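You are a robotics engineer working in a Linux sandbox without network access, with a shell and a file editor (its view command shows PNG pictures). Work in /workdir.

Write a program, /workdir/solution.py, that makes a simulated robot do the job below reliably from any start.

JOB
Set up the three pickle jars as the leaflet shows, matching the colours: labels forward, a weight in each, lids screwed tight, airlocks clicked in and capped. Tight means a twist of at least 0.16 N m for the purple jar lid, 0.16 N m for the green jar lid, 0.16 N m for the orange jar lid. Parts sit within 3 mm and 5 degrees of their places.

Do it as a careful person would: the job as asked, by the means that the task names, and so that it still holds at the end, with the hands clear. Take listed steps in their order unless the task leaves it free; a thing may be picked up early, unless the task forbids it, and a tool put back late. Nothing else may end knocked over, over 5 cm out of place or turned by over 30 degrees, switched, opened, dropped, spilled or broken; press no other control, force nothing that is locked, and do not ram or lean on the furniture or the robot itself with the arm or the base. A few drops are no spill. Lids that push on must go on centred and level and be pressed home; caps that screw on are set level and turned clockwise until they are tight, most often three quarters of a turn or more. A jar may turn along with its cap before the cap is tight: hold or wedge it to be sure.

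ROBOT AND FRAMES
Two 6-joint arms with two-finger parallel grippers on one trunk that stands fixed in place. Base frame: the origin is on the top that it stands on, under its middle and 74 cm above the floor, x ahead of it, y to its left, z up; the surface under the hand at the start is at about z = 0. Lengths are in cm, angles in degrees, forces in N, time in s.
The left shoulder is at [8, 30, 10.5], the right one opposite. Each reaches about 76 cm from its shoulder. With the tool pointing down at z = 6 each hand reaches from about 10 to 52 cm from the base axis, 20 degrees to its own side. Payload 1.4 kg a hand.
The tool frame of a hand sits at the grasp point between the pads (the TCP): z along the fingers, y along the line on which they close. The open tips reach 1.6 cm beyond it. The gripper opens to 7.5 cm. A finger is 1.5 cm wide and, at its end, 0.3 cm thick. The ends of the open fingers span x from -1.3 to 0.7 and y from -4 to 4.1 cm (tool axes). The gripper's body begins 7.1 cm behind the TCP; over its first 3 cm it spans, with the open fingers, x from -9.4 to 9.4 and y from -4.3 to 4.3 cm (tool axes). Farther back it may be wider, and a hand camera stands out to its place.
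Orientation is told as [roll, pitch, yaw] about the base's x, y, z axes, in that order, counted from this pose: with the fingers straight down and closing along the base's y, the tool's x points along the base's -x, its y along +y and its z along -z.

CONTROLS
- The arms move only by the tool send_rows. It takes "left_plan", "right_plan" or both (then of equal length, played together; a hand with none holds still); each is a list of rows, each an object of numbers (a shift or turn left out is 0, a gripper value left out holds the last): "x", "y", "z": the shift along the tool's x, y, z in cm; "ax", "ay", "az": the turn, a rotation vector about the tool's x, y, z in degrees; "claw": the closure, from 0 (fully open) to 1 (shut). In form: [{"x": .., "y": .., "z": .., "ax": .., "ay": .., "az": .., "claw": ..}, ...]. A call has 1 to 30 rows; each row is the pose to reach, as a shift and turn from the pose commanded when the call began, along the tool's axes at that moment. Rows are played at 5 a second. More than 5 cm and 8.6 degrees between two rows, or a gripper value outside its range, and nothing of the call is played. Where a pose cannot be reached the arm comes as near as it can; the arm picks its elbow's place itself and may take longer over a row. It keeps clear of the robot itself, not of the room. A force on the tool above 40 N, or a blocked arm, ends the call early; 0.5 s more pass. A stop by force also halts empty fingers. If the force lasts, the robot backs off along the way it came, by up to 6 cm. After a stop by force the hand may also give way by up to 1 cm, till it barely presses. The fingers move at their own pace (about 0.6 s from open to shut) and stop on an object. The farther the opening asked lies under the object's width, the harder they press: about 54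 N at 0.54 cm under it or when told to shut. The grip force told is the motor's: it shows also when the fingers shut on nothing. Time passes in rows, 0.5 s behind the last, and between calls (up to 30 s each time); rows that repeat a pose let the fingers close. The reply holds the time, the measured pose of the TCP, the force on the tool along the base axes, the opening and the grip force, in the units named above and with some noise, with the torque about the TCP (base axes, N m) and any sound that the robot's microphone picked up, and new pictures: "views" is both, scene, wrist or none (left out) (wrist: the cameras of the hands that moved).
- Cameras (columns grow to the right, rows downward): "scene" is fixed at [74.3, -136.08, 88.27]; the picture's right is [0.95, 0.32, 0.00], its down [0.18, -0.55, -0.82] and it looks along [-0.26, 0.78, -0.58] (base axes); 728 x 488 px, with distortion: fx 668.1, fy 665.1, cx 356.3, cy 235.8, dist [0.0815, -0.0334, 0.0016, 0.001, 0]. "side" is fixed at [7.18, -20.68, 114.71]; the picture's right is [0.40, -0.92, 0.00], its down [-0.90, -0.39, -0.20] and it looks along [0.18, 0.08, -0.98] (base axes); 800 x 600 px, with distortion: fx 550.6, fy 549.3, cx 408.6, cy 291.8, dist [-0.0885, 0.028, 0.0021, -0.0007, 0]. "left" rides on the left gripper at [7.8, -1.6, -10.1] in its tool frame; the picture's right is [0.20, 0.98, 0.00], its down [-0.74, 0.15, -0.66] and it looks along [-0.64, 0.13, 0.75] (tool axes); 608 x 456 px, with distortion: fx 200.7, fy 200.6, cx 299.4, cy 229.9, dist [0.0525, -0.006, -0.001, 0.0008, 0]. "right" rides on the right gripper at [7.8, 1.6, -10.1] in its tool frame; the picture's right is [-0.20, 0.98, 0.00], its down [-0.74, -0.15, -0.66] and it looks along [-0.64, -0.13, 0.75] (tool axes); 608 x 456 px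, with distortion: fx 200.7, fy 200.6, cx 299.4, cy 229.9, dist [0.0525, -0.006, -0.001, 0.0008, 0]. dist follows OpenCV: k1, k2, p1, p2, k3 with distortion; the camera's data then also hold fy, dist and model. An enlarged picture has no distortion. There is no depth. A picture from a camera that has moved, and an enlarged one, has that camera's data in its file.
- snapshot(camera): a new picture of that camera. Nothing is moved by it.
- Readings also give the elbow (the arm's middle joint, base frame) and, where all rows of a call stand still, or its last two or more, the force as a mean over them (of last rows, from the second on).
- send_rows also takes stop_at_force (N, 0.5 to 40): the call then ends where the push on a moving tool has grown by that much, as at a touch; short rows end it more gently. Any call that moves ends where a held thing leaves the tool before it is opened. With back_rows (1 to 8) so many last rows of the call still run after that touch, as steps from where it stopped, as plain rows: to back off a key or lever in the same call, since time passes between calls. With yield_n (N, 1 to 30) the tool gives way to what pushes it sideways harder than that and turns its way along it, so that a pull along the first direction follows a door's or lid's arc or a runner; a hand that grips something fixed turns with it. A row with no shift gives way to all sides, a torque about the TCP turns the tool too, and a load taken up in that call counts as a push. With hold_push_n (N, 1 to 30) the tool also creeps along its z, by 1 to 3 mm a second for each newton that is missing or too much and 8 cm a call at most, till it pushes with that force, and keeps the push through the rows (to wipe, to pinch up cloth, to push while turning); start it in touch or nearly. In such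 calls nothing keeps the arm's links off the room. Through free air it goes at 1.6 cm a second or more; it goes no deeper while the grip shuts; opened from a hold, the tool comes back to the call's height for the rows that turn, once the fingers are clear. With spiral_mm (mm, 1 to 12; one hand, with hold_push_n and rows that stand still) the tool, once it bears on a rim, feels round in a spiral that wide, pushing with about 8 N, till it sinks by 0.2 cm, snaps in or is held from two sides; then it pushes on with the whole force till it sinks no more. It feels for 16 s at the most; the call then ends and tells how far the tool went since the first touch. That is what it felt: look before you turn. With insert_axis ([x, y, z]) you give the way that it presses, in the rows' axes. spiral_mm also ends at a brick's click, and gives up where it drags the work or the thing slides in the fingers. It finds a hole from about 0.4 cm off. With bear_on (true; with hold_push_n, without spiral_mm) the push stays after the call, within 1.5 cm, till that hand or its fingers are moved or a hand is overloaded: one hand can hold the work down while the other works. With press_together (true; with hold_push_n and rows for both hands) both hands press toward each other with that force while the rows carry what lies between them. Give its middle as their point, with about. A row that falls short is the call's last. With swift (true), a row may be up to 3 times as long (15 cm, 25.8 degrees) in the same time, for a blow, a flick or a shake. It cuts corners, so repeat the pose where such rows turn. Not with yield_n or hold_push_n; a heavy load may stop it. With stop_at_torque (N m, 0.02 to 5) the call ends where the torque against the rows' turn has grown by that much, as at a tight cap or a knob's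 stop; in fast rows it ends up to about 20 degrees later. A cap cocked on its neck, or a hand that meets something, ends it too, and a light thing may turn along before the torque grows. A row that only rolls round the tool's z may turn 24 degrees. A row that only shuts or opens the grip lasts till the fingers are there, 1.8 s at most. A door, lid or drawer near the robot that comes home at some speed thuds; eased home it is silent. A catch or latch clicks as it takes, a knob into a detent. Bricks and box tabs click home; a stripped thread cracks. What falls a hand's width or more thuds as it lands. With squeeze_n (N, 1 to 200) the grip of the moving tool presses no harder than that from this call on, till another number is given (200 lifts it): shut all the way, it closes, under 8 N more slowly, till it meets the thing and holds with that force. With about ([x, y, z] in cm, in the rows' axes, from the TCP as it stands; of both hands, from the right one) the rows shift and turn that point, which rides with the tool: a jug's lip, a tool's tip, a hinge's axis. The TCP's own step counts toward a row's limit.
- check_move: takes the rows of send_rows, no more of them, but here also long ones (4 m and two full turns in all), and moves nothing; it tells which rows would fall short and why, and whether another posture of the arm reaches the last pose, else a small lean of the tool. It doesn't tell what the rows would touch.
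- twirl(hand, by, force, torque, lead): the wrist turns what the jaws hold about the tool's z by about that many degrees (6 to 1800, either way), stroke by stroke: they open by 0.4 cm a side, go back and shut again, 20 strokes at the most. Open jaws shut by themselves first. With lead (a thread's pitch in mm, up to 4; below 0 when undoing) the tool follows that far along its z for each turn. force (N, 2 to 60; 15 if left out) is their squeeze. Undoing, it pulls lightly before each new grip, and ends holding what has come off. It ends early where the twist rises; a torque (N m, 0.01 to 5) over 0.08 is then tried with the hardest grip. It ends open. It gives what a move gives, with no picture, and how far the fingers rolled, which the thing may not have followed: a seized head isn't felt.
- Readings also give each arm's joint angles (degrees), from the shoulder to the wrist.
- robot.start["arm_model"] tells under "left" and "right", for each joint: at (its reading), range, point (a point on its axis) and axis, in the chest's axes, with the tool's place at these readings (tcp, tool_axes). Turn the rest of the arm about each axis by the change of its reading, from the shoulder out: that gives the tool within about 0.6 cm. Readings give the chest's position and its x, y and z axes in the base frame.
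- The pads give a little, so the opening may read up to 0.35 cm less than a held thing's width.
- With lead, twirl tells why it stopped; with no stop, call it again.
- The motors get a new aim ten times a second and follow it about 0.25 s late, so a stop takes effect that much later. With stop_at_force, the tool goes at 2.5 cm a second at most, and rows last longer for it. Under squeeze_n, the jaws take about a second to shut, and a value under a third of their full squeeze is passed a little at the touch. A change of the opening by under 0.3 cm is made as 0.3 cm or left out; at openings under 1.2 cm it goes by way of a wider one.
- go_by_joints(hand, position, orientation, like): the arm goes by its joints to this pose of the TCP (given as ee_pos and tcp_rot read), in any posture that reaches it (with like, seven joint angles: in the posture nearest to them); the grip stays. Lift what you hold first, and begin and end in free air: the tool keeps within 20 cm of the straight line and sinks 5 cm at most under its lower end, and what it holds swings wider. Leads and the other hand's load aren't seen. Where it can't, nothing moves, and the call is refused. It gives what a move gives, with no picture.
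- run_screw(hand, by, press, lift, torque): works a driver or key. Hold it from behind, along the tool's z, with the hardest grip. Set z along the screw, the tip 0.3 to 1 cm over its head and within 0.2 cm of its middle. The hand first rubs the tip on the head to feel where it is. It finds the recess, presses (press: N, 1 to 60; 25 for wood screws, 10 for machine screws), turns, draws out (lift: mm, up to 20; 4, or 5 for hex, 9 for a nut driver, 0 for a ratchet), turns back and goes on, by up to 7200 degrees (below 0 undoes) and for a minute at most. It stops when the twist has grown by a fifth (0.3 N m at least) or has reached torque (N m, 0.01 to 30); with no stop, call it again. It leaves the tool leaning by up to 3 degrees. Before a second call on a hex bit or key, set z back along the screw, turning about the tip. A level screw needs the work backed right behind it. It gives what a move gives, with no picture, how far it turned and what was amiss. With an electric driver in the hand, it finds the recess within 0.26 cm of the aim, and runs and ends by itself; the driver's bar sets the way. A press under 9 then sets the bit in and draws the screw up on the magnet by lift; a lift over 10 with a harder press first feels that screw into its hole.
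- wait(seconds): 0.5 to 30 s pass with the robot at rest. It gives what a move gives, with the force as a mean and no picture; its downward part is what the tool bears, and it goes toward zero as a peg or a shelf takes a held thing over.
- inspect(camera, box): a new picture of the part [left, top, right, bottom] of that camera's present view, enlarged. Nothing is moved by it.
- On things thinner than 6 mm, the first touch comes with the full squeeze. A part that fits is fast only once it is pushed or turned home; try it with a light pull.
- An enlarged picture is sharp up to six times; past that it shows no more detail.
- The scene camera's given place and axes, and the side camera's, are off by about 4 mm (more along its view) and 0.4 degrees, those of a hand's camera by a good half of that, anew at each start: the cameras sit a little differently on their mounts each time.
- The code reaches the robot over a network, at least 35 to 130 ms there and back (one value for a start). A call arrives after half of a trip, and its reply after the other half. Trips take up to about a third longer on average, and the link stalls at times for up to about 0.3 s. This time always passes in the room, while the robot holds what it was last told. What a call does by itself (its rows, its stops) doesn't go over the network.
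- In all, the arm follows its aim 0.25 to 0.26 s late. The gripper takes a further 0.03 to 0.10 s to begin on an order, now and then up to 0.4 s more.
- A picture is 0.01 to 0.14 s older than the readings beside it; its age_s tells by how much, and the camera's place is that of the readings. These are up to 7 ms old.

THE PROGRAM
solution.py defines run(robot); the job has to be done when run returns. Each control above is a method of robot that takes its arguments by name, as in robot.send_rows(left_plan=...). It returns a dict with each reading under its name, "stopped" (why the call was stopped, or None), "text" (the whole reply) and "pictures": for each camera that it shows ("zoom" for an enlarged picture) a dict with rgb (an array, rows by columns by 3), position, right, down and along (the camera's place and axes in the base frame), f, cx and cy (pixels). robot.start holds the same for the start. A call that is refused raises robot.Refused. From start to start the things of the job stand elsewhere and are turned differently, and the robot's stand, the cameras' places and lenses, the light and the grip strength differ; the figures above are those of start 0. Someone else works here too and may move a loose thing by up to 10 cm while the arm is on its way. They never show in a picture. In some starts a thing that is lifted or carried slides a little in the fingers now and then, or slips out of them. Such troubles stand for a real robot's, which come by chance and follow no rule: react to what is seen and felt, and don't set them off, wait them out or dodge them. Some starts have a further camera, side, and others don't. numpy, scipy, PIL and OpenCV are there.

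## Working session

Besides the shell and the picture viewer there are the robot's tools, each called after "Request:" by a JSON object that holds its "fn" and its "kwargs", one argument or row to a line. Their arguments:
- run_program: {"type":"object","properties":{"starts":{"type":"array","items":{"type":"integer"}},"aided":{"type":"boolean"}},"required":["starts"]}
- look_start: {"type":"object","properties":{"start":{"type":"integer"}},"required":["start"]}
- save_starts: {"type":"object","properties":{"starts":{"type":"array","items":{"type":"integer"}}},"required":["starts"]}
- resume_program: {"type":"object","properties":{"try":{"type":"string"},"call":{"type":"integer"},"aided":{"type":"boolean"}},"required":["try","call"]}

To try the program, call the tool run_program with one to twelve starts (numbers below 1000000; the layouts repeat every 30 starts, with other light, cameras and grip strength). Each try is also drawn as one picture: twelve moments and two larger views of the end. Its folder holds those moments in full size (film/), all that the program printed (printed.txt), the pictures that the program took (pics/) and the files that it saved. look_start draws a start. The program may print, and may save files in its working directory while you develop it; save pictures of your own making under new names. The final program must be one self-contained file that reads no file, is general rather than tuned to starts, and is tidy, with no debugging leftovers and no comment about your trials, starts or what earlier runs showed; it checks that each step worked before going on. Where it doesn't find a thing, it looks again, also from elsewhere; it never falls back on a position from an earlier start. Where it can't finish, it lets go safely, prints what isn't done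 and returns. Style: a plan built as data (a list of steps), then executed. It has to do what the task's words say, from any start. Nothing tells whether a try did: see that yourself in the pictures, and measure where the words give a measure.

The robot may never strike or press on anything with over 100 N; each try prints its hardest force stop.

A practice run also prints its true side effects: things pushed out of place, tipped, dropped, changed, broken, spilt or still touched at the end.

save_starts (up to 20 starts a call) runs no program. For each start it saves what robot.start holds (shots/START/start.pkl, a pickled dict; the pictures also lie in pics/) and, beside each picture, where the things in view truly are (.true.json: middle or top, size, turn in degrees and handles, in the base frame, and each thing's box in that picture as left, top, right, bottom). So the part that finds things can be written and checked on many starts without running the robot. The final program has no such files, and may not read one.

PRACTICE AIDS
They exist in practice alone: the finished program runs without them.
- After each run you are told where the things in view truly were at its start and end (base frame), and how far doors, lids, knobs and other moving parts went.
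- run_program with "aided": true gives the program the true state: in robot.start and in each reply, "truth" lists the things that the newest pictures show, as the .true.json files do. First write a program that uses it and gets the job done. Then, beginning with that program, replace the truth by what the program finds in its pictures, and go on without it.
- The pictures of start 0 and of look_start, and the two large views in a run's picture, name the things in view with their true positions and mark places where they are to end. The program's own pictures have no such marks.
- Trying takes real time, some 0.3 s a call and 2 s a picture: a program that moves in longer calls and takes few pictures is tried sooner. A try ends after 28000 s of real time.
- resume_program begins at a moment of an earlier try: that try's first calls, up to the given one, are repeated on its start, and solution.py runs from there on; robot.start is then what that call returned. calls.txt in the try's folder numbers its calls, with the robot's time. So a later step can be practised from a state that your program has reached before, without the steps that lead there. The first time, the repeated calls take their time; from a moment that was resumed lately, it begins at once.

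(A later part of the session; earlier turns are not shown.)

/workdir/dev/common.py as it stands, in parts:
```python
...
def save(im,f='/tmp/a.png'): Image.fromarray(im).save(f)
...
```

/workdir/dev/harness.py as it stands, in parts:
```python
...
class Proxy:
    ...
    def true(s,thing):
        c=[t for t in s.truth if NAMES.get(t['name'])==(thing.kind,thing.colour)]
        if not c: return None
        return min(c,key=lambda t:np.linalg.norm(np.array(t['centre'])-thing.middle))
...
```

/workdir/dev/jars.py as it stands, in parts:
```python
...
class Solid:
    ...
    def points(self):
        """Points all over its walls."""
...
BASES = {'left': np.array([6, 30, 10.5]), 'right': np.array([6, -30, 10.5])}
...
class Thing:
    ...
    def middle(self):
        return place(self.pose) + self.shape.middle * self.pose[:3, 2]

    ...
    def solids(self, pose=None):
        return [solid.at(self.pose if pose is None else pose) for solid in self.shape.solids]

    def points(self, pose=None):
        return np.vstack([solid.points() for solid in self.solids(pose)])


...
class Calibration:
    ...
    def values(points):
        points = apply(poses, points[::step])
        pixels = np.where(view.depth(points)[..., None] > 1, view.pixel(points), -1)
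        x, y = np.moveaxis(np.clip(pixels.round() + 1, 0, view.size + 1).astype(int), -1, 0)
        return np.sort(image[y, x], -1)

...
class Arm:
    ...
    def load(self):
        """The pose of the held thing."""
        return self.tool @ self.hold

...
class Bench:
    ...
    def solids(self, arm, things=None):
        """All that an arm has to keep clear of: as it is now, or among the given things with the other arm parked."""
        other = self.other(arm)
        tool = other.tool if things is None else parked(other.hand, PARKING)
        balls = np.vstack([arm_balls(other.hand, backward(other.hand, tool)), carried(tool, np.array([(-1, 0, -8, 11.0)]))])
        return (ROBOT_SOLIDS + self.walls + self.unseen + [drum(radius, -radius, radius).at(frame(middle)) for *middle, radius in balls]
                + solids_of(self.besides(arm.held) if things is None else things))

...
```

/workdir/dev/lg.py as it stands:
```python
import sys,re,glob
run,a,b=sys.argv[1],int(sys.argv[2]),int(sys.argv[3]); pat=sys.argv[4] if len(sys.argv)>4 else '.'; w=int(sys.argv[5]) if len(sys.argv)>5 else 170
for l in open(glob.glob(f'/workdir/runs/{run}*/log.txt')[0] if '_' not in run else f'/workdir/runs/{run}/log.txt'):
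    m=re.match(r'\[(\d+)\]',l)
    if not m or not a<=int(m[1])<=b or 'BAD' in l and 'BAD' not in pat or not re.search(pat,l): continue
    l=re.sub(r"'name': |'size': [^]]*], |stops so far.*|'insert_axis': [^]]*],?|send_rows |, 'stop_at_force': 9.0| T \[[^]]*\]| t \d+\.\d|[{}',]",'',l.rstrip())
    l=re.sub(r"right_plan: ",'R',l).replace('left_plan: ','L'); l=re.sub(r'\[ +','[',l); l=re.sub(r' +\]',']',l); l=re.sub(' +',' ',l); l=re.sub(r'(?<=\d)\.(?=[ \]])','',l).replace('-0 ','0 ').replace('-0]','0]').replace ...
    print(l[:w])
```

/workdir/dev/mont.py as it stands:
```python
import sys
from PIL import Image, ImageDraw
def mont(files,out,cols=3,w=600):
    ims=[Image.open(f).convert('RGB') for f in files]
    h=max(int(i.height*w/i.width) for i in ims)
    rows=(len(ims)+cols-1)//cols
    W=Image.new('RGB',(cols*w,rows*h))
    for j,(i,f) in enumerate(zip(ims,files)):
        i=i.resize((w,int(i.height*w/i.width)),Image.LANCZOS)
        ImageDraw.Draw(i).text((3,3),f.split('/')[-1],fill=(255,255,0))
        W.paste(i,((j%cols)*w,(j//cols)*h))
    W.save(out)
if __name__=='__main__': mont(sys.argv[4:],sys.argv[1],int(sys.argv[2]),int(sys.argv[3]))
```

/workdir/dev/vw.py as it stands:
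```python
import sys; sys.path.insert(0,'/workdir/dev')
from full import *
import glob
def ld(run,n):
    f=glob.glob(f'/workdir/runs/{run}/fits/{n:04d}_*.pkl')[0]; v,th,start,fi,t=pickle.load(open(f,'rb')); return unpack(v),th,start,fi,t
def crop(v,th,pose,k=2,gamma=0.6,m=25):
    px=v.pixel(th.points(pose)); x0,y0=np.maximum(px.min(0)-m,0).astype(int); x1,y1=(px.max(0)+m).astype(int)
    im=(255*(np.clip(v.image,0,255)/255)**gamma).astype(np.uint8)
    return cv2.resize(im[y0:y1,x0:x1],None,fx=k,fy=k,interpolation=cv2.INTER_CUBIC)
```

View /tmp/m.jpg

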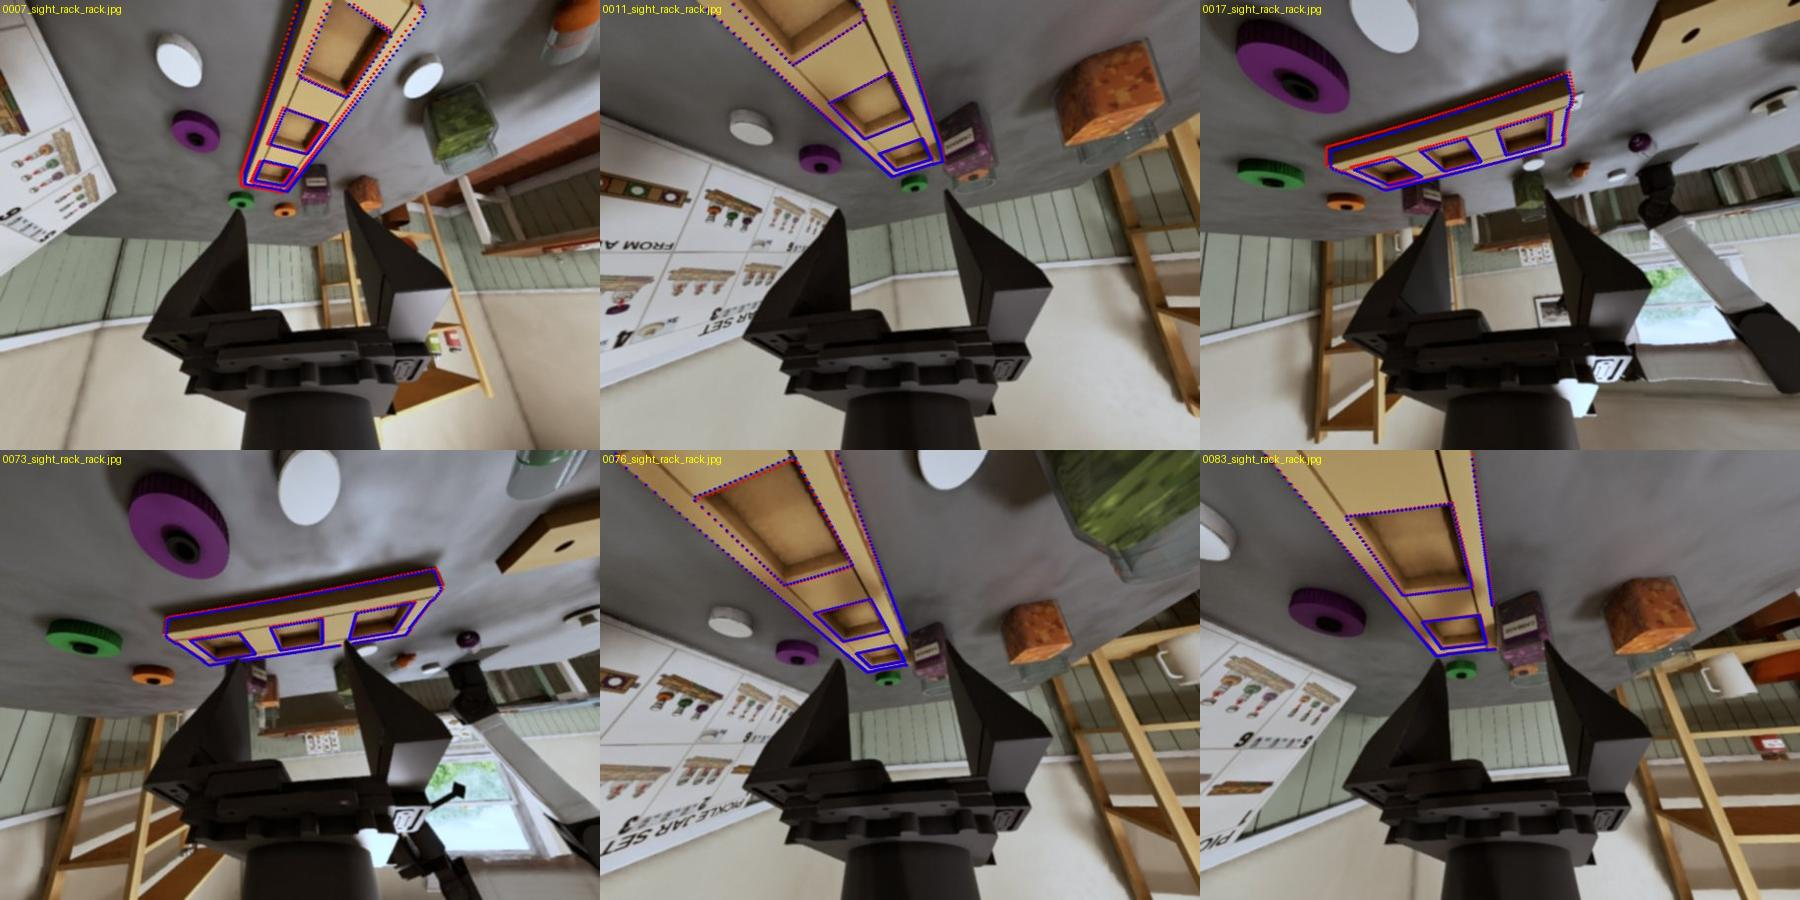

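```bash
cd /workdir/dev; python lg.py 028_start19 20 260 'identify orange airlock|==|!!' 220 | head -70; python - <<'E'
import json
t=json.load(open('/workdir/shots/19/pics/000_scene.true.json'))
for x in (t if isinstance(t,list) else t.get('things',t)): 
    print(x if 'airlock' in x['name'] and 'cap' not in x['name'] else '')
E
```

```text
[24] == search
[43] identify orange airlock NO q 0.12 vis 0.64 [0 0 0 0.15 0 0.21] moved [0.2 0.1 -0.3 -10.5 -3.1 0.1] at [11.45 -46.2 1.48] lean 93.1 err [-29.35 -30.3 -2.72] tilt 0 yaw -24.0 139 merit -0.20
[44] identify orange airlock NO q 0.16 vis 1.00 [0 0 0.3 0 0.01 0.35] moved [0.1 -0.7 0.1 -3.3 -1.2 -1.1] at [22.98 -14.11 1.48] lean 91.2 err [-17.82 1.79 -2.72] tilt 0 yaw -24.0 -18 merit 0.42
[45] identify orange airlock NO q 0.07 vis 0.43 [0 0 0 0 0 0.18] moved [0 0.4 -0.4 -1.6 -0.3 0] at [28.05 -12.16 1.48] lean 90.3 err [-12.75 3.74 -2.72] tilt 0 yaw -24.0 88 merit -1.00
[46] identify orange airlock NO q 0.28 vis 1.00 [0 0 0.24 0 0.09 0.42] moved [0 0.2 0 1.3 4 -3] at [40.37 -18.17 4.14] lean 175.8 err [-0.43 -2.27 -0.06] tilt 0 yaw -24.0 -161 merit 0.03
[47] identify orange airlock NO q 0.24 vis 1.00 [0.79 0.58 0.27 0 0.1 0.3] moved [0.3 -0.6 -0.1 -7.5 -3.1 -1.8] at [35.63 -8.9 3.93] lean 28.9 err [-5.17 7 -0.27] tilt 0 yaw -24.0 134 merit 0.08
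[48] identify orange airlock NO q 0.21 vis 1.00 [0 0 0.22 0 0.08 0.27] moved [-0.7 0.4 0 4.2 1 -0.4] at [24.72 -2.42 4.16] lean 175.7 err [-16.08 13.48 -0.04] tilt 0 yaw -24.0 -103 merit 0.12
[66] identify orange airlock NO q 0.05 vis 0.79 [0 0 0.32 0 0 0.03] moved [0.1 0.4 0.3 -2 -0.9 0] at [30.89 -68.13 1.48] lean 90.9 err [-9.91 -52.23 -2.72] tilt 0 yaw -24.0 178 merit -0.20
[67] identify orange airlock ok q 0.15 vis 0.93 [0.11 0.1 0.37 0.15 0.05 0.12] moved [0.1 1.2 -1.2 2.6 -1.1 -0.1] at [9.32 12.98 1.5] lean 91.1 err [-31.48 28.88 -2.7] tilt 0 yaw -24.0 -87 merit -0.16
[69] identify orange airlock ok q 0.26 vis 1.00 [0 0 0.26 0.05 0.06 0.4] moved [-1.2 0.2 0.5 -2.2 2.1 -1.8] at [42.82 -16.97 3.94] lean 22.9 err [2.02 -1.07 -0.26] tilt 0 yaw -24.0 -95 merit -0.16
[70] identify orange airlock NO q 0.24 vis 1.00 [0 0 0.26 0 0.1 0.3] moved [-0.2 0.7 0.1 -1.6 1.9 -0.7] at [34.49 -8.23 3.16] lean 48.1 err [-6.31 7.67 -1.04] tilt 0 yaw -24.0 -62 merit -0.10
[71] identify orange airlock ok q 0.28 vis 1.00 [0.53 0.58 0.29 0 0.11 0.4] moved [0.4 0.3 -0.1 -8.3 -4.7 -2.4] at [28.21 -2.92 3.15] lean 55.0 err [-12.59 12.98 -1.05] tilt 0 yaw -24.0 -100 merit -0.13
[79] identify orange airlock ok q 0.21 vis 1.00 [0 0 0.24 0.22 0.21 0.23] moved [0.2 -0.8 -0.8 0.4 1.2 -0.2] at [50.77 -22.19 1.78] lean 88.8 err [9.97 -6.29 -2.42] tilt 0 yaw -24.0 -135 merit -0.20
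[80] identify orange airlock ok q 0.20 vis 1.00 [0 0 0.18 0 0.28 0.3] moved [0 1.4 -0.6 1 1.2 1.7] at [52.52 -24.48 1.59] lean 88.8 err [11.72 -8.58 -2.61] tilt 0 yaw -24.0 136 merit -0.23
[81] identify orange airlock ok q 0.21 vis 1.00 [0 0 0.22 0.22 0.23 0.22] moved [0.4 -0.7 -0.8 0.8 0.4 0] at [50.67 -22.17 1.92] lean 89.6 err [9.87 -6.27 -2.28] tilt 0 yaw -24.0 -134 merit -0.21
[84] identify orange airlock ok q 0.20 vis 0.62 [0 0 0.35 0 0.11 0.36] moved [0 -0.6 0.1 -0.4 0.9 -0.2] at [26.66 -62.54 1.48] lean 89.1 err [-14.14 -46.64 -2.72] tilt 0 yaw -24.0 135 merit -0.15
[85] identify orange airlock NO q 0.18 vis 0.28 [0.29 0.13 0.15 0 0 0.18] moved [-0.1 -0.2 0.5 -7.1 1.6 0] at [29.64 -65.5 1.48] lean 88.5 err [-11.16 -49.6 -2.72] tilt 0 yaw -24.0 -67 merit -0.31
[86] identify orange airlock ok q 0.23 vis 0.47 [0 0 0.31 0 0.1 0.41] moved [0 -1.3 -0.2 0.1 -0.6 -0.3] at [77.04 -64.97 1.49] lean 90.6 err [36.24 -49.07 -2.71] tilt 0 yaw -24.0 -135 merit -0.15
[87] identify orange airlock NO q 0.31 vis 1.00 [0 0 0.15 0 0.09 0.55] moved [0.5 0 0 3.6 -3 0.1] at [40.31 -13.96 4.16] lean 175.3 err [-0.49 1.94 -0.04] tilt 0 yaw -24.0 -50 merit 0.11
[88] identify orange airlock NO q 0.22 vis 1.00 [0 0 0.23 0 0.18 0.24] moved [-0.5 0.5 0 3.7 -0.1 0.6] at [33.55 -11.36 4.16] lean 176.3 err [-7.25 4.54 -0.04] tilt 0 yaw -24.0 -89 merit 0.12
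[89] identify orange airlock NO q 0.31 vis 1.00 [0 0 0.29 0 0.18 0.4] moved [-0.4 0.4 0 1.5 2.3 0.3] at [28.74 -2.29 4.15] lean 2.8 err [-12.06 13.61 -0.05] tilt 0 yaw -24.0 -33 merit 0.13
[91] identify orange airlock NO q 0.12 vis 0.85 [0 0 0.16 0 0.05 0.19] moved [0 -0.7 0 -0.6 -0.6 -0.5] at [30.75 -67.5 1.48] lean 90.6 err [-10.05 -51.6 -2.72] tilt 0 yaw -24.0 134 merit -0.20
[92] identify orange airlock ok q 0.15 vis 0.97 [0 0.15 0.36 0.07 0.03 0.17] moved [-0.1 -1.3 -1.1 -3.6 1.3 -0.2] at [7.21 11.72 1.49] lean 88.7 err [-33.59 27.62 -2.71] tilt 0 yaw -24.0 -49 merit -0.16
[93] identify orange airlock ok q 0.05 vis 0.85 [0 0 0.21 0 0 0.04] moved [0 -0.1 0.4 -4.4 0.8 -0.1] at [8.75 -45.81 1.48] lean 89.2 err [-32.05 -29.91 -2.72] tilt 0 yaw -24.0 -79 merit -0.29
[94] identify orange airlock ok q 0.34 vis 1.00 [0 0 0.25 0 0.26 0.47] moved [0.2 -0.1 -0.2 2.2 0.4 1.2] at [38.7 -16.9 3.16] lean 49.7 err [-2.1 -1 -1.04] tilt 0 yaw -24.0 -57 merit -0.12
[95] identify orange airlock ok q 0.24 vis 1.00 [0 0 0.28 0 0.1 0.31] moved [-0.1 0.5 -0.1 -3.2 3.5 1] at [35.36 -9.97 3.16] lean 46.6 err [-5.44 5.93 -1.04] tilt 0 yaw -24.0 -95 merit -0.16
[96] identify orange airlock ok q 0.27 vis 1.00 [0.54 0.59 0.31 0 0.1 0.35] moved [-0.7 0.3 0.2 -4.7 5 0.3] at [28.47 -3.06 3.93] lean 20.5 err [-12.33 12.84 -0.27] tilt 0 yaw -24.0 -104 merit -0.13
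[98] identify orange airlock ok q 0.18 vis 1.00 [0 0.18 0.2 0.23 0.09 0.21] moved [-0.1 0.3 0.7 1.7 1.7 0.1] at [32.89 -69.54 1.47] lean 88.3 err [-7.91 -53.64 -2.73] tilt 0 yaw -24.0 137 merit -0.23
[99] identify orange airlock ok q 0.17 vis 1.00 [0.26 0 0.02 0.29 0.11 0.25] moved [0.1 -0.2 0.3 9.4 0.2 0.2] at [20.39 -56.79 1.58] lean 89.8 err [-20.41 -40.89 -2.62] tilt 0 yaw -24.0 -51 merit -0.33
[100] identify orange airlock ok q 0.17 vis 0.50 [0 0 0 0 0.12 0.34] moved [-0.2 0.6 -0.5 0.1 1 0.1] at [11.92 -48.19 1.33] lean 89.0 err [-28.88 -32.29 -2.87] tilt 0 yaw -24.0 -135 merit -0.33
[103] identify orange airlock ok q 0.20 vis 0.61 [0 0 0.35 0 0.11 0.36] moved [0 -0.6 0 -0.1 0.2 -0.3] at [26.76 -62.64 1.48] lean 89.8 err [-14.04 -46.74 -2.72] tilt 0 yaw -24.0 135 merit -0.14
[104] identify orange airlock ok q 0.26 vis 0.49 [0 0 0.36 0 0.13 0.43] moved [0 -0.7 0.6 -0.3 0.6 -0.3] at [28.34 -64.23 1.48] lean 89.4 err [-12.46 -48.33 -2.72] tilt 0 yaw -24.0 135 merit -0.11
[105] identify orange airlock ok q 0.03 vis 0.73 [0 0 0.1 0 0 0.04] moved [0.1 0.2 -1.1 2.3 -2.3 -0.1] at [4.26 -49.3 1.48] lean 92.3 err [-36.54 -33.4 -2.72] tilt 0 yaw -24.0 -28 merit -0.36
[106] identify orange airlock NO q 0.32 vis 1.00 [0 0 0.32 0 0.1 0.44] moved [0.2 0.3 0 4.8 0.2 0] at [40.44 -18.23 4.16] lean 175.2 err [-0.36 -2.33 -0.04] tilt 0 yaw -24.0 -93 merit 0.09
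[107] identify orange airlock NO q 0.21 vis 1.00 [0.37 0.47 0.26 0 0.09 0.25] moved [0.2 -0.8 0 3.2 -3.3 2.4] at [31.73 -9.49 3.95] lean 28.4 err [-9.07 6.41 -0.25] tilt 0 yaw -24.0 -38 merit -0.03
[108] identify orange airlock NO q 0.18 vis 1.00 [0 0 0.09 0 0 0.35] moved [-0.2 -0.8 0.1 -2.7 0.7 -1.8] at [26.65 -4.02 3.95] lean 24.4 err [-14.15 11.88 -0.25] tilt 0 yaw -24.0 39 merit 0.06
[110] identify orange airlock NO q 0.12 vis 0.86 [0 0 0.17 0 0.04 0.2] moved [0.1 -0.7 0.1 -0.1 -1.4 -0.1] at [30.68 -67.41 1.48] lean 91.4 err [-10.12 -51.51 -2.72] tilt 0 yaw -24.0 135 merit -0.20
[111] identify orange airlock NO q 0.05 vis 0.89 [0 0.48 0.02 0 0.07 0.04] moved [0.1 -0.4 0.8 -3.5 -1.6 0] at [30.85 -67.22 1.48] lean 91.5 err [-9.95 -51.32 -2.72] tilt 0 yaw -24.0 147 merit -0.22
[112] identify orange airlock ok q 0.17 vis 0.59 [0 0.43 0.03 0 0 0.33] moved [0.2 1 1.3 -0.4 -3.5 0] at [40.37 -23.55 1.48] lean 93.5 err [-0.43 -7.65 -2.72] tilt 0 yaw -24.0 -135 merit -0.32
[113] identify orange airlock NO q 0.29 vis 1.00 [0 0.18 0.38 0 0.08 0.41] moved [0.5 -0.3 -0.2 -5 -6 -1.6] at [38.95 -17.12 3.15] lean 56.1 err [-1.85 -1.22 -1.05] tilt 0 yaw -24.0 -51 merit -0.06
[114] identify orange airlock NO q 0.24 vis 1.00 [0 0 0.28 0.63 0.14 0.25] moved [-0.6 -1.3 0.4 -7.6 5.1 -1.2] at [32.04 -10.42 3.13] lean 45.3 err [-8.76 5.48 -1.07] tilt 0 yaw -24.0 -86 merit -0.09
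[115] identify orange airlock ok q 0.27 vis 1.00 [0 0 0.26 0 0.07 0.39] moved [-0.5 0.3 0.3 -7.8 3.9 -1.5] at [25.28 -3.42 3.14] lean 46.5 err [-15.52 12.48 -1.06] tilt 0 yaw -24.0 -56 merit -0.16
[117] identify orange airlock ok q 0.17 vis 1.00 [0.53 0.45 0.29 0 0 0.2] moved [-0.3 -0.2 -0.1 3.5 4.8 -0.4] at [48.95 -20.56 1.48] lean 85.2 err [8.15 -4.66 -2.72] tilt 0 yaw -24.0 -176 merit -0.19
[118] identify orange airlock ok q 0.17 vis 1.00 [0.69 0.48 0.14 0 0 0.24] moved [0.2 0.1 0.6 -1.8 -3.3 -0.4] at [49.4 -20.14 1.46] lean 93.3 err [8.6 -4.24 -2.74] tilt 0 yaw -24.0 -167 merit -0.27
[121] identify orange airlock NO q 0.11 vis 0.68 [0 0 0 0.33 0 0.09] moved [0 0.1 -0.1 -0.2 0.1 0] at [11.37 -46.17 1.48] lean 89.9 err [-29.43 -30.27 -2.72] tilt 0 yaw -24.0 135 merit -0.15
[122] identify orange airlock NO q 0.54 vis 0.18 [0 0 0.53 0 0.45 0.59] moved [0.1 0.6 -0.7 -1 -1.5 -0.1] at [30.64 -66.56 1.48] lean 91.5 err [-10.16 -50.66 -2.72] tilt 0 yaw -24.0 -46 merit -1.00
[123] identify orange airlock ok q 0.24 vis 0.49 [0 0 0.29 0 0.1 0.44] moved [0 -1.3 0.1 -0.3 0.1 -0.2] at [76.82 -65.2 1.49] lean 89.9 err [36.02 -49.3 -2.71] tilt 0 yaw -24.0 -135 merit -0.16
[124] identify orange airlock NO q 0.28 vis 1.00 [0 0 0.25 0 0.1 0.41] moved [0.1 0.3 0 3.8 1.2 1.7] at [40.41 -18.22 4.15] lean 176.1 err [-0.39 -2.32 -0.05] tilt 0 yaw -24.0 -108 merit -0.07
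[125] identify orange airlock NO q 0.24 vis 1.00 [0.68 0.6 0.27 0 0.1 0.32] moved [0.3 -0.6 -0.1 -7.4 -2.5 -0.4] at [35.64 -8.91 3.92] lean 28.4 err [-5.16 6.99 -0.28] tilt 0 yaw -24.0 134 merit 0.11
[126] identify orange airlock NO q 0.21 vis 1.00 [0.4 0.49 0.26 0 0.08 0.27] moved [0.4 0.7 0 2.6 -6.4 -0.7] at [24.81 -2.11 3.93] lean 31.5 err [-15.99 13.79 -0.27] tilt 0 yaw -24.0 35 merit 0.13
[128] identify orange airlock NO q 0.05 vis 0.65 [0 0.06 0.37 0 0 0.01] moved [-0.1 0 0.1 7.5 1.1 0.1] at [31.43 -68.64 1.48] lean 88.9 err [-9.37 -52.74 -2.72] tilt 0 yaw -24.0 172 merit -0.19
[129] identify orange airlock ok q 0.27 vis 0.67 [0.53 0.29 0.4 0.13 0.16 0.22] moved [0.1 1 2.4 3.8 -0.6 0.3] at [6.45 12.46 1.51] lean 90.6 err [-34.35 28.36 -2.69] tilt 0 yaw -24.0 139 merit -0.09
[131] identify orange airlock ok q 0.30 vis 1.00 [0 0 0.23 0 0.08 0.47] moved [-1.2 0.2 0.6 1 -1.2 0] at [42.97 -17.12 3.95] lean 26.2 err [2.17 -1.22 -0.25] tilt 0 yaw -24.0 -88 merit -0.16
[132] identify orange airlock NO q 0.24 vis 1.00 [0 0 0.26 0 0.11 0.31] moved [-0.3 0.7 0.1 -1.8 2.2 -0.4] at [34.48 -8.23 3.16] lean 47.8 err [-6.32 7.67 -1.04] tilt 0 yaw -24.0 -62 merit -0.10
[133] identify orange airlock ok q 0.28 vis 1.00 [0.59 0.59 0.31 0 0.1 0.37] moved [-0.7 0.1 0.2 5.2 5 0.4] at [28.46 -3.04 3.92] lean 20.6 err [-12.34 12.86 -0.28] tilt 0 yaw -24.0 -105 merit -0.13
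[135] identify orange airlock ok q 0.21 vis 1.00 [0 0 0.21 0.18 0.23 0.25] moved [0.1 -0.8 -1 0.2 1.1 0.2] at [50.9 -22.06 1.69] lean 88.9 err [10.1 -6.16 -2.51] tilt 0 yaw -24.0 -135 merit -0.21
[136] identify orange airlock ok q 0.19 vis 0.89 [0.1 0 0.21 0 0.18 0.32] moved [-0.1 -0.3 -0.3 -0.6 1 0.3] at [17.19 -54.21 1.46] lean 89.0 err [-23.61 -38.31 -2.74] tilt 0 yaw -24.0 134 merit -0.22
[137] identify orange airlock ok q 0.19 vis 1.00 [0.21 0 0.36 0 0.08 0.29] moved [0.2 -1.2 0.1 1.5 -0.8 -0.9] at [51.82 -23.78 1.61] lean 90.8 err [11.02 -7.88 -2.59] tilt 0 yaw -24.0 -44 merit -0.15
[140] identify orange airlock NO q 0.15 vis 0.60 [0 0 0 0 0 0.38] moved [0 0 -0.1 0.7 -0.2 0] at [11.24 -46.33 1.48] lean 90.2 err [-29.56 -30.43 -2.72] tilt 0 yaw -24.0 136 merit -0.14
[141] identify orange airlock ok q 0.24 vis 0.47 [0 0 0.34 0 0.11 0.39] moved [0.1 -1.3 -0.3 0.5 -1.2 0.7] at [77.09 -64.92 1.49] lean 91.2 err [36.29 -49.02 -2.71] tilt 0 yaw -24.0 -134 merit -0.13
[142] identify orange airlock NO q 0.52 vis 0.18 [0 0 0.46 0 0.54 0.58] moved [0.3 1.1 0.1 12.2 -4.9 0.2] at [30.89 -66.81 1.49] lean 94.8 err [-9.91 -50.91 -2.71] tilt 0 yaw -24.0 -48 merit -1.00
[143] identify orange airlock NO q 0.29 vis 1.00 [0 0 0.24 0 0.09 0.45] moved [0 0.2 0 1.2 4.2 -1.7] at [40.37 -18.18 4.13] lean 175.7 err [-0.43 -2.28 -0.07] tilt 0 yaw -24.0 -164 merit -0.06
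[144] identify orange airlock NO q 0.24 vis 1.00 [0.6 0.52 0.25 0 0.08 0.34] moved [0.3 -0.9 0 -7.9 -3.4 -0.1] at [35.45 -9.08 3.92] lean 29.4 err [-5.35 6.82 -0.28] tilt 0 yaw -24.0 134 merit 0.10
[145] identify orange airlock NO q 0.21 vis 1.00 [0.37 0.57 0.26 0 0.09 0.27] moved [0.4 0.7 0 2.4 -5.9 -1.1] at [24.81 -2.12 3.94] lean 31.0 err [-15.99 13.78 -0.26] tilt 0 yaw -24.0 35 merit 0.12
[147] identify orange airlock NO q 0.14 vis 0.85 [0 0 0.19 0 0.08 0.22] moved [0.1 -0.7 -0.2 -0.6 -1.5 -0.4] at [30.84 -67.59 1.48] lean 91.5 err [-9.96 -51.69 -2.72] tilt 0 yaw -24.0 134 merit -0.19
[148] identify orange airlock ok q 0.25 vis 0.68 [0.45 0.31 0.36 0.13 0.14 0.21] moved [0.1 1.4 2.7 4.7 -0.8 0.3] at [6.49 12.43 1.51] lean 90.8 err [-34.31 28.33 -2.69] tilt 0 yaw -24.0 140 merit -0.11
[150] identify orange airlock ok q 0.31 vis 1.00 [0.64 0.63 0.32 0 0.13 0.42] moved [0 -0.1 0 -1.6 -0.5 -1.5] at [42.62 -16.84 3.16] lean 50.5 err [1.82 -0.94 -1.04] tilt 0 yaw -24.0 -107 merit -0.10
[151] identify orange airlock ok q 0.24 vis 1.00 [0 0 0.26 0 0.11 0.31] moved [-0.3 0.7 0.1 -2.1 2.9 -0.8] at [34.47 -8.22 3.16] lean 47.1 err [-6.33 7.68 -1.04] tilt 0 yaw -24.0 -63 merit -0.17
[152] identify orange airlock ok q 0.28 vis 1.00 [0.59 0.63 0.31 0 0.1 0.36] moved [-0.7 0.1 0.2 5.2 5 0.3] at [28.46 -3.04 3.92] lean 20.6 err [-12.34 12.86 -0.28] tilt 0 yaw -24.0 -105 merit -0.13
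[154] identify orange airlock ok q 0.21 vis 1.00 [0 0 0.21 0.2 0.23 0.25] moved [0.3 -0.7 -1 1 -0.2 -0.2] at [50.83 -22.07 1.77] lean 90.2 err [10.03 -6.17 -2.43] tilt 0 yaw -24.0 -134 merit -0.21










{'name': 'purple airlock', 'centre': [38.4, -24.6, 1.5], 'size': [3.0, 3.0, 6.7], 'yaw': 115.0, 'tilt': 90, 'foot_top_z': [0.0, 3.0], 'box': [343, 265, 357, 297]}

{'name': 'green airlock', 'centre': [39.5, -4.6, 1.5], 'size': [3.0, 3.0, 6.7], 'yaw': -49.0, 'tilt': 90, 'foot_top_z': [0.0, 3.0], 'box': [384, 205, 402, 232]}

{'name': 'orange airlock', 'centre': [40.8, -15.9, 4.2], 'size': [3.0, 3.0, 6.7], 'yaw': -24.0, 'tilt': 0, 'foot_top_z': [0.8, 7.5], 'box': [370, 233, 386, 258]}
```

```bash
cd /workdir/dev; d=../runs/028_start19/fits; python mont.py /tmp/m.jpg 3 600 $d/0046_identify_airlock.jpg $d/0069_identify_airlock.jpg $d/0087_identify_airlock.jpg; python - <<'E'
from PIL import Image
a=Image.open('/workdir/shots/19/pics/000_scene.png').crop((320,190,440,300)).resize((720,660),Image.LANCZOS)
import glob,json
print(glob.glob('/workdir/shots/19/pics/*png'), glob.glob('/workdir/shots/25/pics/*png'))
m=Image.open('/tmp/m.jpg'); o=Image.new('RGB',(1800,m.size[1]+660)); o.paste(m,(0,0)); o.paste(a,(0,m.size[1]))
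t=json.load(open('/workdir/shots/25/pics/000_scene.true.json'))
for x in t:
    if 'airlock' in x['name'] and x.get('tilt')==0 and 'cap' not in x['name'] and 'stand' not in x['name']: b=x['box']; print(x)
cx,cy=(b[0]+b[2])//2,(b[1]+b[3])//2
o.paste(Image.open('/workdir/shots/25/pics/000_scene.png').crop((cx-60,cy-55,cx+60,cy+55)).resize((720,660),Image.LANCZOS),(740,m.size[1])); o.save('/tmp/m.jpg')
E
```

```text
['/workdir/shots/19/pics/000_scene.png', '/workdir/shots/19/pics/000_left.png', '/workdir/shots/19/pics/000_right.png', '/workdir/shots/19/pics/000_side.png'] ['/workdir/shots/25/pics/000_scene.png', '/workdir/shots/25/pics/000_left.png', '/workdir/shots/25/pics/000_right.png', '/workdir/shots/25/pics/000_side.png']Traceback (most recent call last):
  File "<stdin>", line 8, in <module>
TypeError: string indices must be integers, not 'str'
```

View /tmp/m.jpg

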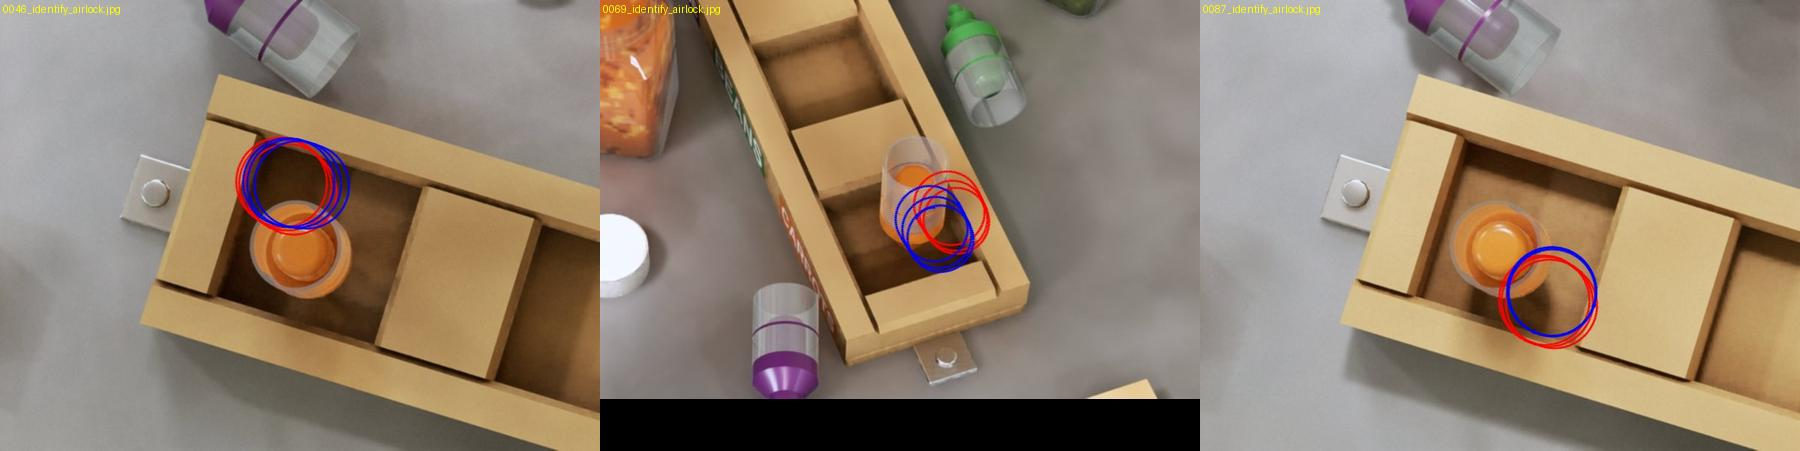

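```bash
cd /workdir/dev; for s in 20 14; do python lg.py 028_start$s 0 1700 '==|!!|^\[[0-9]+\] m ' 200 | sed -n '1,45p'; ls ../runs/028_start$s/cp*; done; cat aid.py
```

```text
[0] == survey
[5] == calibrate right
[24] == search
[85] == read_rack
[89] == lay_out
[91] == get_at purple airlock@[55.31 -28.82 1.47] arr(600 4 4) arr(600 1)
[91] !! get_at the purple airlock is out of reach
[91] !! lay_out the purple airlock is out of reach
[91] == recover
[94] == search
[94] == lay_out
[96] == get_at purple airlock@[55.31 -28.82 1.47] arr(600 4 4) arr(600 1)
[96] !! get_at the purple airlock is out of reach
[96] !! lay_out the purple airlock is out of reach
[96] == recover
[99] == search
[99] == lay_out
[101] == get_at purple airlock@[55.31 -28.82 1.47] arr(600 4 4) arr(600 1)
[101] !! get_at the purple airlock is out of reach
[101] !! lay_out the purple airlock is out of reach
[101] == recover
[103] == search
[103] == lay_out
[105] == get_at purple airlock@[55.31 -28.82 1.47] arr(600 4 4) arr(600 1)
[105] !! get_at the purple airlock is out of reach
[105] !! lay_out the purple airlock is out of reach
[105] == recover
[107] == search
[107] == lay_out
[109] == get_at purple airlock@[55.31 -28.82 1.47] arr(600 4 4) arr(600 1)
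[109] !! get_at the purple airlock is out of reach
[109] !! lay_out the purple airlock is out of reach
[109] == recover
[111] == search
[111] == lay_out
[113] == get_at purple airlock@[55.31 -28.82 1.47] arr(600 4 4) arr(600 1)
[113] !! get_at the purple airlock is out of reach
[113] !! lay_out the purple airlock is out of reach
[113] == recover
[115] == search
[115] == lay_out
[117] == get_at purple airlock@[55.31 -28.82 1.47] arr(600 4 4) arr(600 1)
[117] !! get_at the purple airlock is out of reach
[117] !! lay_out the purple airlock is out of reach
[117] == recover
../runs/028_start20/cp_00_89.pkl
[0] == survey
[5] == calibrate right
[25] == search
[72] == read_rack
[82] == lay_out
[83] == get_at green airlock@[35.37 -31.86 1.33] arr(852 4 4) arr(852 1)
[83] !! get_at the green airlock is out of reach
[83] !! lay_out the green airlock is out of reach
[83] == recover
[86] == search
[86] == lay_out
[87] == get_at green airlock@[35.37 -31.86 1.33] arr(852 4 4) arr(852 1)
[87] !! get_at the green airlock is out of reach
[87] !! lay_out the green airlock is out of reach
[87] == recover
[90] == search
[90] == lay_out
[91] == get_at green airlock@[35.37 -31.86 1.33] arr(852 4 4) arr(852 1)
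[91] !! get_at the green airlock is out of reach
[91] !! lay_out the green airlock is out of reach
[91] == recover
[93] == search
[93] == lay_out
[94] == get_at green airlock@[35.37 -31.86 1.33] arr(852 4 4) arr(852 1)
[94] !! get_at the green airlock is out of reach
[94] !! lay_out the green airlock is out of reach
[94] == recover
[96] == search
[96] == lay_out
[97] == get_at green airlock@[35.37 -31.86 1.33] arr(852 4 4) arr(852 1)
[97] !! get_at the green airlock is out of reach
[97] !! lay_out the green airlock is out of reach
[97] == recover
[99] == search
[99] == lay_out
[100] == get_at green airlock@[35.37 -31.86 1.33] arr(852 4 4) arr(852 1)
[100] !! get_at the green airlock is out of reach
[100] !! lay_out the green airlock is out of reach
[100] == recover
[102] == search
[102] == lay_out
[103] == get_at green airlock@[35.37 -31.86 1.33] arr(852 4 4) arr(852 1)
[103] !! get_at the green airlock is out of reach
[103] !! lay_out the green airlock is out of reach
[103] == recover
../runs/028_start14/cp_00_82.pkl
"""identify on saved views that show a lying airlock"""
from vw import *
from multiprocessing import Pool
def tint2(rgb,colour,lo):
    hues,sure=HUES[colour]; hue=cv2.cvtColor(np.float32(rgb),cv2.COLOR_RGB2HSV)[...,0]
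    w=np.interp(hue,hues,(0,1,1,0)); s=saturation(rgb); b=np.quantile((w*s)[::4,::4],lo[3])
    return np.float32(w*np.interp(s-b,(lo[0],lo[1],sure),(0,lo[2],1)))
VAR=[(0.04,0.16,0.7,0.5),(0.04,0.16,0.7,0.75),(0.02,0.12,0.7,0.75)]
def one(fn):
    v,th,s,f,t=pickle.load(open(fn,'rb')); v=unpack(v)
    if not t or abs(t['tilt']-90)>5 or t['centre'][2]>1.6: return
    tt=from_truth(t); g=best_of([fit_resting(v,tt,tt.pose,0.6),f if norm(place(f.pose@frame(3.35*Z))-tt.middle)<1.2 and f.quality>0.4 else None])
    if g.quality<0.35 or g.in_sight<0.6: return
    v.screens=[s[s[:,2]>4] if np.ptp(s,axis=0)[:2].max()>30 and len(s)==272 else s for s in v.screens]
    tt.pose=g.pose; poses=spread(stances('airlock'),spots_round(tt.middle+[0.7,-0.5,0],4,0.4)); r=[]; ot=jars.tint
    for lo in VAR:
        jars.tint=lambda rgb,c:tint2(rgb,c,lo); c=likely_poses(v,tt,poses,6,1.0); jars.tint=ot
        b=best_of(fit_resting(v,tt,p,0.5) for p in c); r.append(int(b is not None and norm(between(b.pose,g.pose)[:3])<0.7 and b.pose[:3,2]@g.pose[:3,2]>0.97))
    return fn.split('/')[3]+' '+fn.split('/')[-1][:12],tt.colour,r
if __name__=='__main__':
    fs=sorted(f for r in sys.argv[1:] for k in('identify','measure') for f in glob.glob(f'/workdir/runs/{r}*/fits/*_{k}_airlock.pkl'))
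    s2=[f for f in fs if '027_start2/' in f and 'identify' in f]; fs=[f for f in fs if f not in s2]+s2[::12]; print(len(fs))
    with Pool(2) as p: out=[o for o in p.map(one,fs) if o]
    for c in COLOURS: print(c,sum(o[1]==c for o in out),np.sum([o[2] for o in out if o[1]==c],0))
    print([(o[0],o[2]) for o in out if not o[2][1]][:20])
```

```bash
cd /workdir/dev; cat vw.py; cat > topv.py <<'E'
"""top view of a checkpoint's state"""
from harness import *
from jars import *
def load(path):
    n,B,_=pickle.load(open(path,'rb')); return B
def draw(B,fn,extra=(),box=(0,90,-75,40),k=9):
    im=np.full((int((box[1]-box[0])*k),int((box[3]-box[2])*k),3),255,np.uint8)
    def px(p): return np.c_[(box[3]-p[:,1])*k,(box[1]-p[:,0])*k].astype(np.int32)
    col={'purple':(150,0,150),'green':(0,160,0),'orange':(240,130,0),None:(90,90,90)}
    for t in B.things:
        for s in t.solids():
            p=s.points(); p=p[p[:,2]<9] if t.kind=='leaflet' else p
            cv2.polylines(im,[cv2.convexHull(px(p))],True,col[t.colour],1)
        cv2.putText(im,t.kind[:3],tuple(px(t.middle[None])[0]),0,0.4,(0,0,0))
    for b in BASES.values(): cv2.circle(im,tuple(px(b[None])[0]),5*k,(0,0,255))
    for p in extra:
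        for q in px(p): cv2.circle(im,tuple(q),1,(255,0,0),-1)
    Image.fromarray(im).save(fn)
if __name__=='__main__': draw(load(sys.argv[1]),sys.argv[2])
E
python topv.py ../runs/028_start20/cp_00_89.pkl /tmp/a.png; python topv.py ../runs/028_start14/cp_00_82.pkl /tmp/b.png; python mont.py /tmp/m.jpg 2 950 /tmp/a.png /tmp/b.png; python lg.py 028_start14 25 82 'green airlock ok|stand' 230;  python lg.py 028_start20 25 89 'purple airlock ok|stand' 230
```

```text
import sys; sys.path.insert(0,'/workdir/dev')
from full import *
import glob
def ld(run,n):
    f=glob.glob(f'/workdir/runs/{run}/fits/{n:04d}_*.pkl')[0]; v,th,start,fi,t=pickle.load(open(f,'rb')); return unpack(v),th,start,fi,t
def crop(v,th,pose,k=2,gamma=0.6,m=25):
    px=v.pixel(th.points(pose)); x0,y0=np.maximum(px.min(0)-m,0).astype(int); x1,y1=(px.max(0)+m).astype(int)
    im=(255*(np.clip(v.image,0,255)/255)**gamma).astype(np.uint8)
    return cv2.resize(im[y0:y1,x0:x1],None,fx=k,fy=k,interpolation=cv2.INTER_CUBIC)
[60] identify green airlock ok q 0.44 vis 1.00 [0.65 0.35 0.47 0.01 0.32 0.64] moved [0.1 -0.1 -0.2 5.5 -0.6 0.1] at [35.5 -31.34 1.51] lean 90.6 err [-0.1 0.26 0.01] tilt 90 yaw 80.0 -9 merit 0.04
[61] identify green airlock ok q 0.20 vis 1.00 [0.3 0.26 0.11 0 0 0.39] moved [-0.3 0.2 0 0.9 -3.4 -0.3] at [33.07 -27.17 4.16] lean 176.5 err [-2.53 4.43 2.66] tilt 90 yaw 80.0 -14 merit -0.26
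[72] identify green airlock ok q 0.52 vis 1.00 [0.7 0.91 0.81 0.28 0.23 0.55] moved [-0.1 0.4 0 19.9 -1.1 0.4] at [35.37 -31.86 1.33] lean 91.0 err [-0.23 -0.26 -0.17] tilt 90 yaw 80.0 -10 merit 0.24
[35] identify purple airlock ok q 0.55 vis 1.00 [0.66 0.66 0.88 0 0.44 0.62] moved [-0.1 0.1 0.8 13.9 1.1 0.7] at [55.31 -28.82 1.47] lean 88.8 err [0.01 0.08 -0.03] tilt 90 yaw -17.0 74 merit 0.29
```

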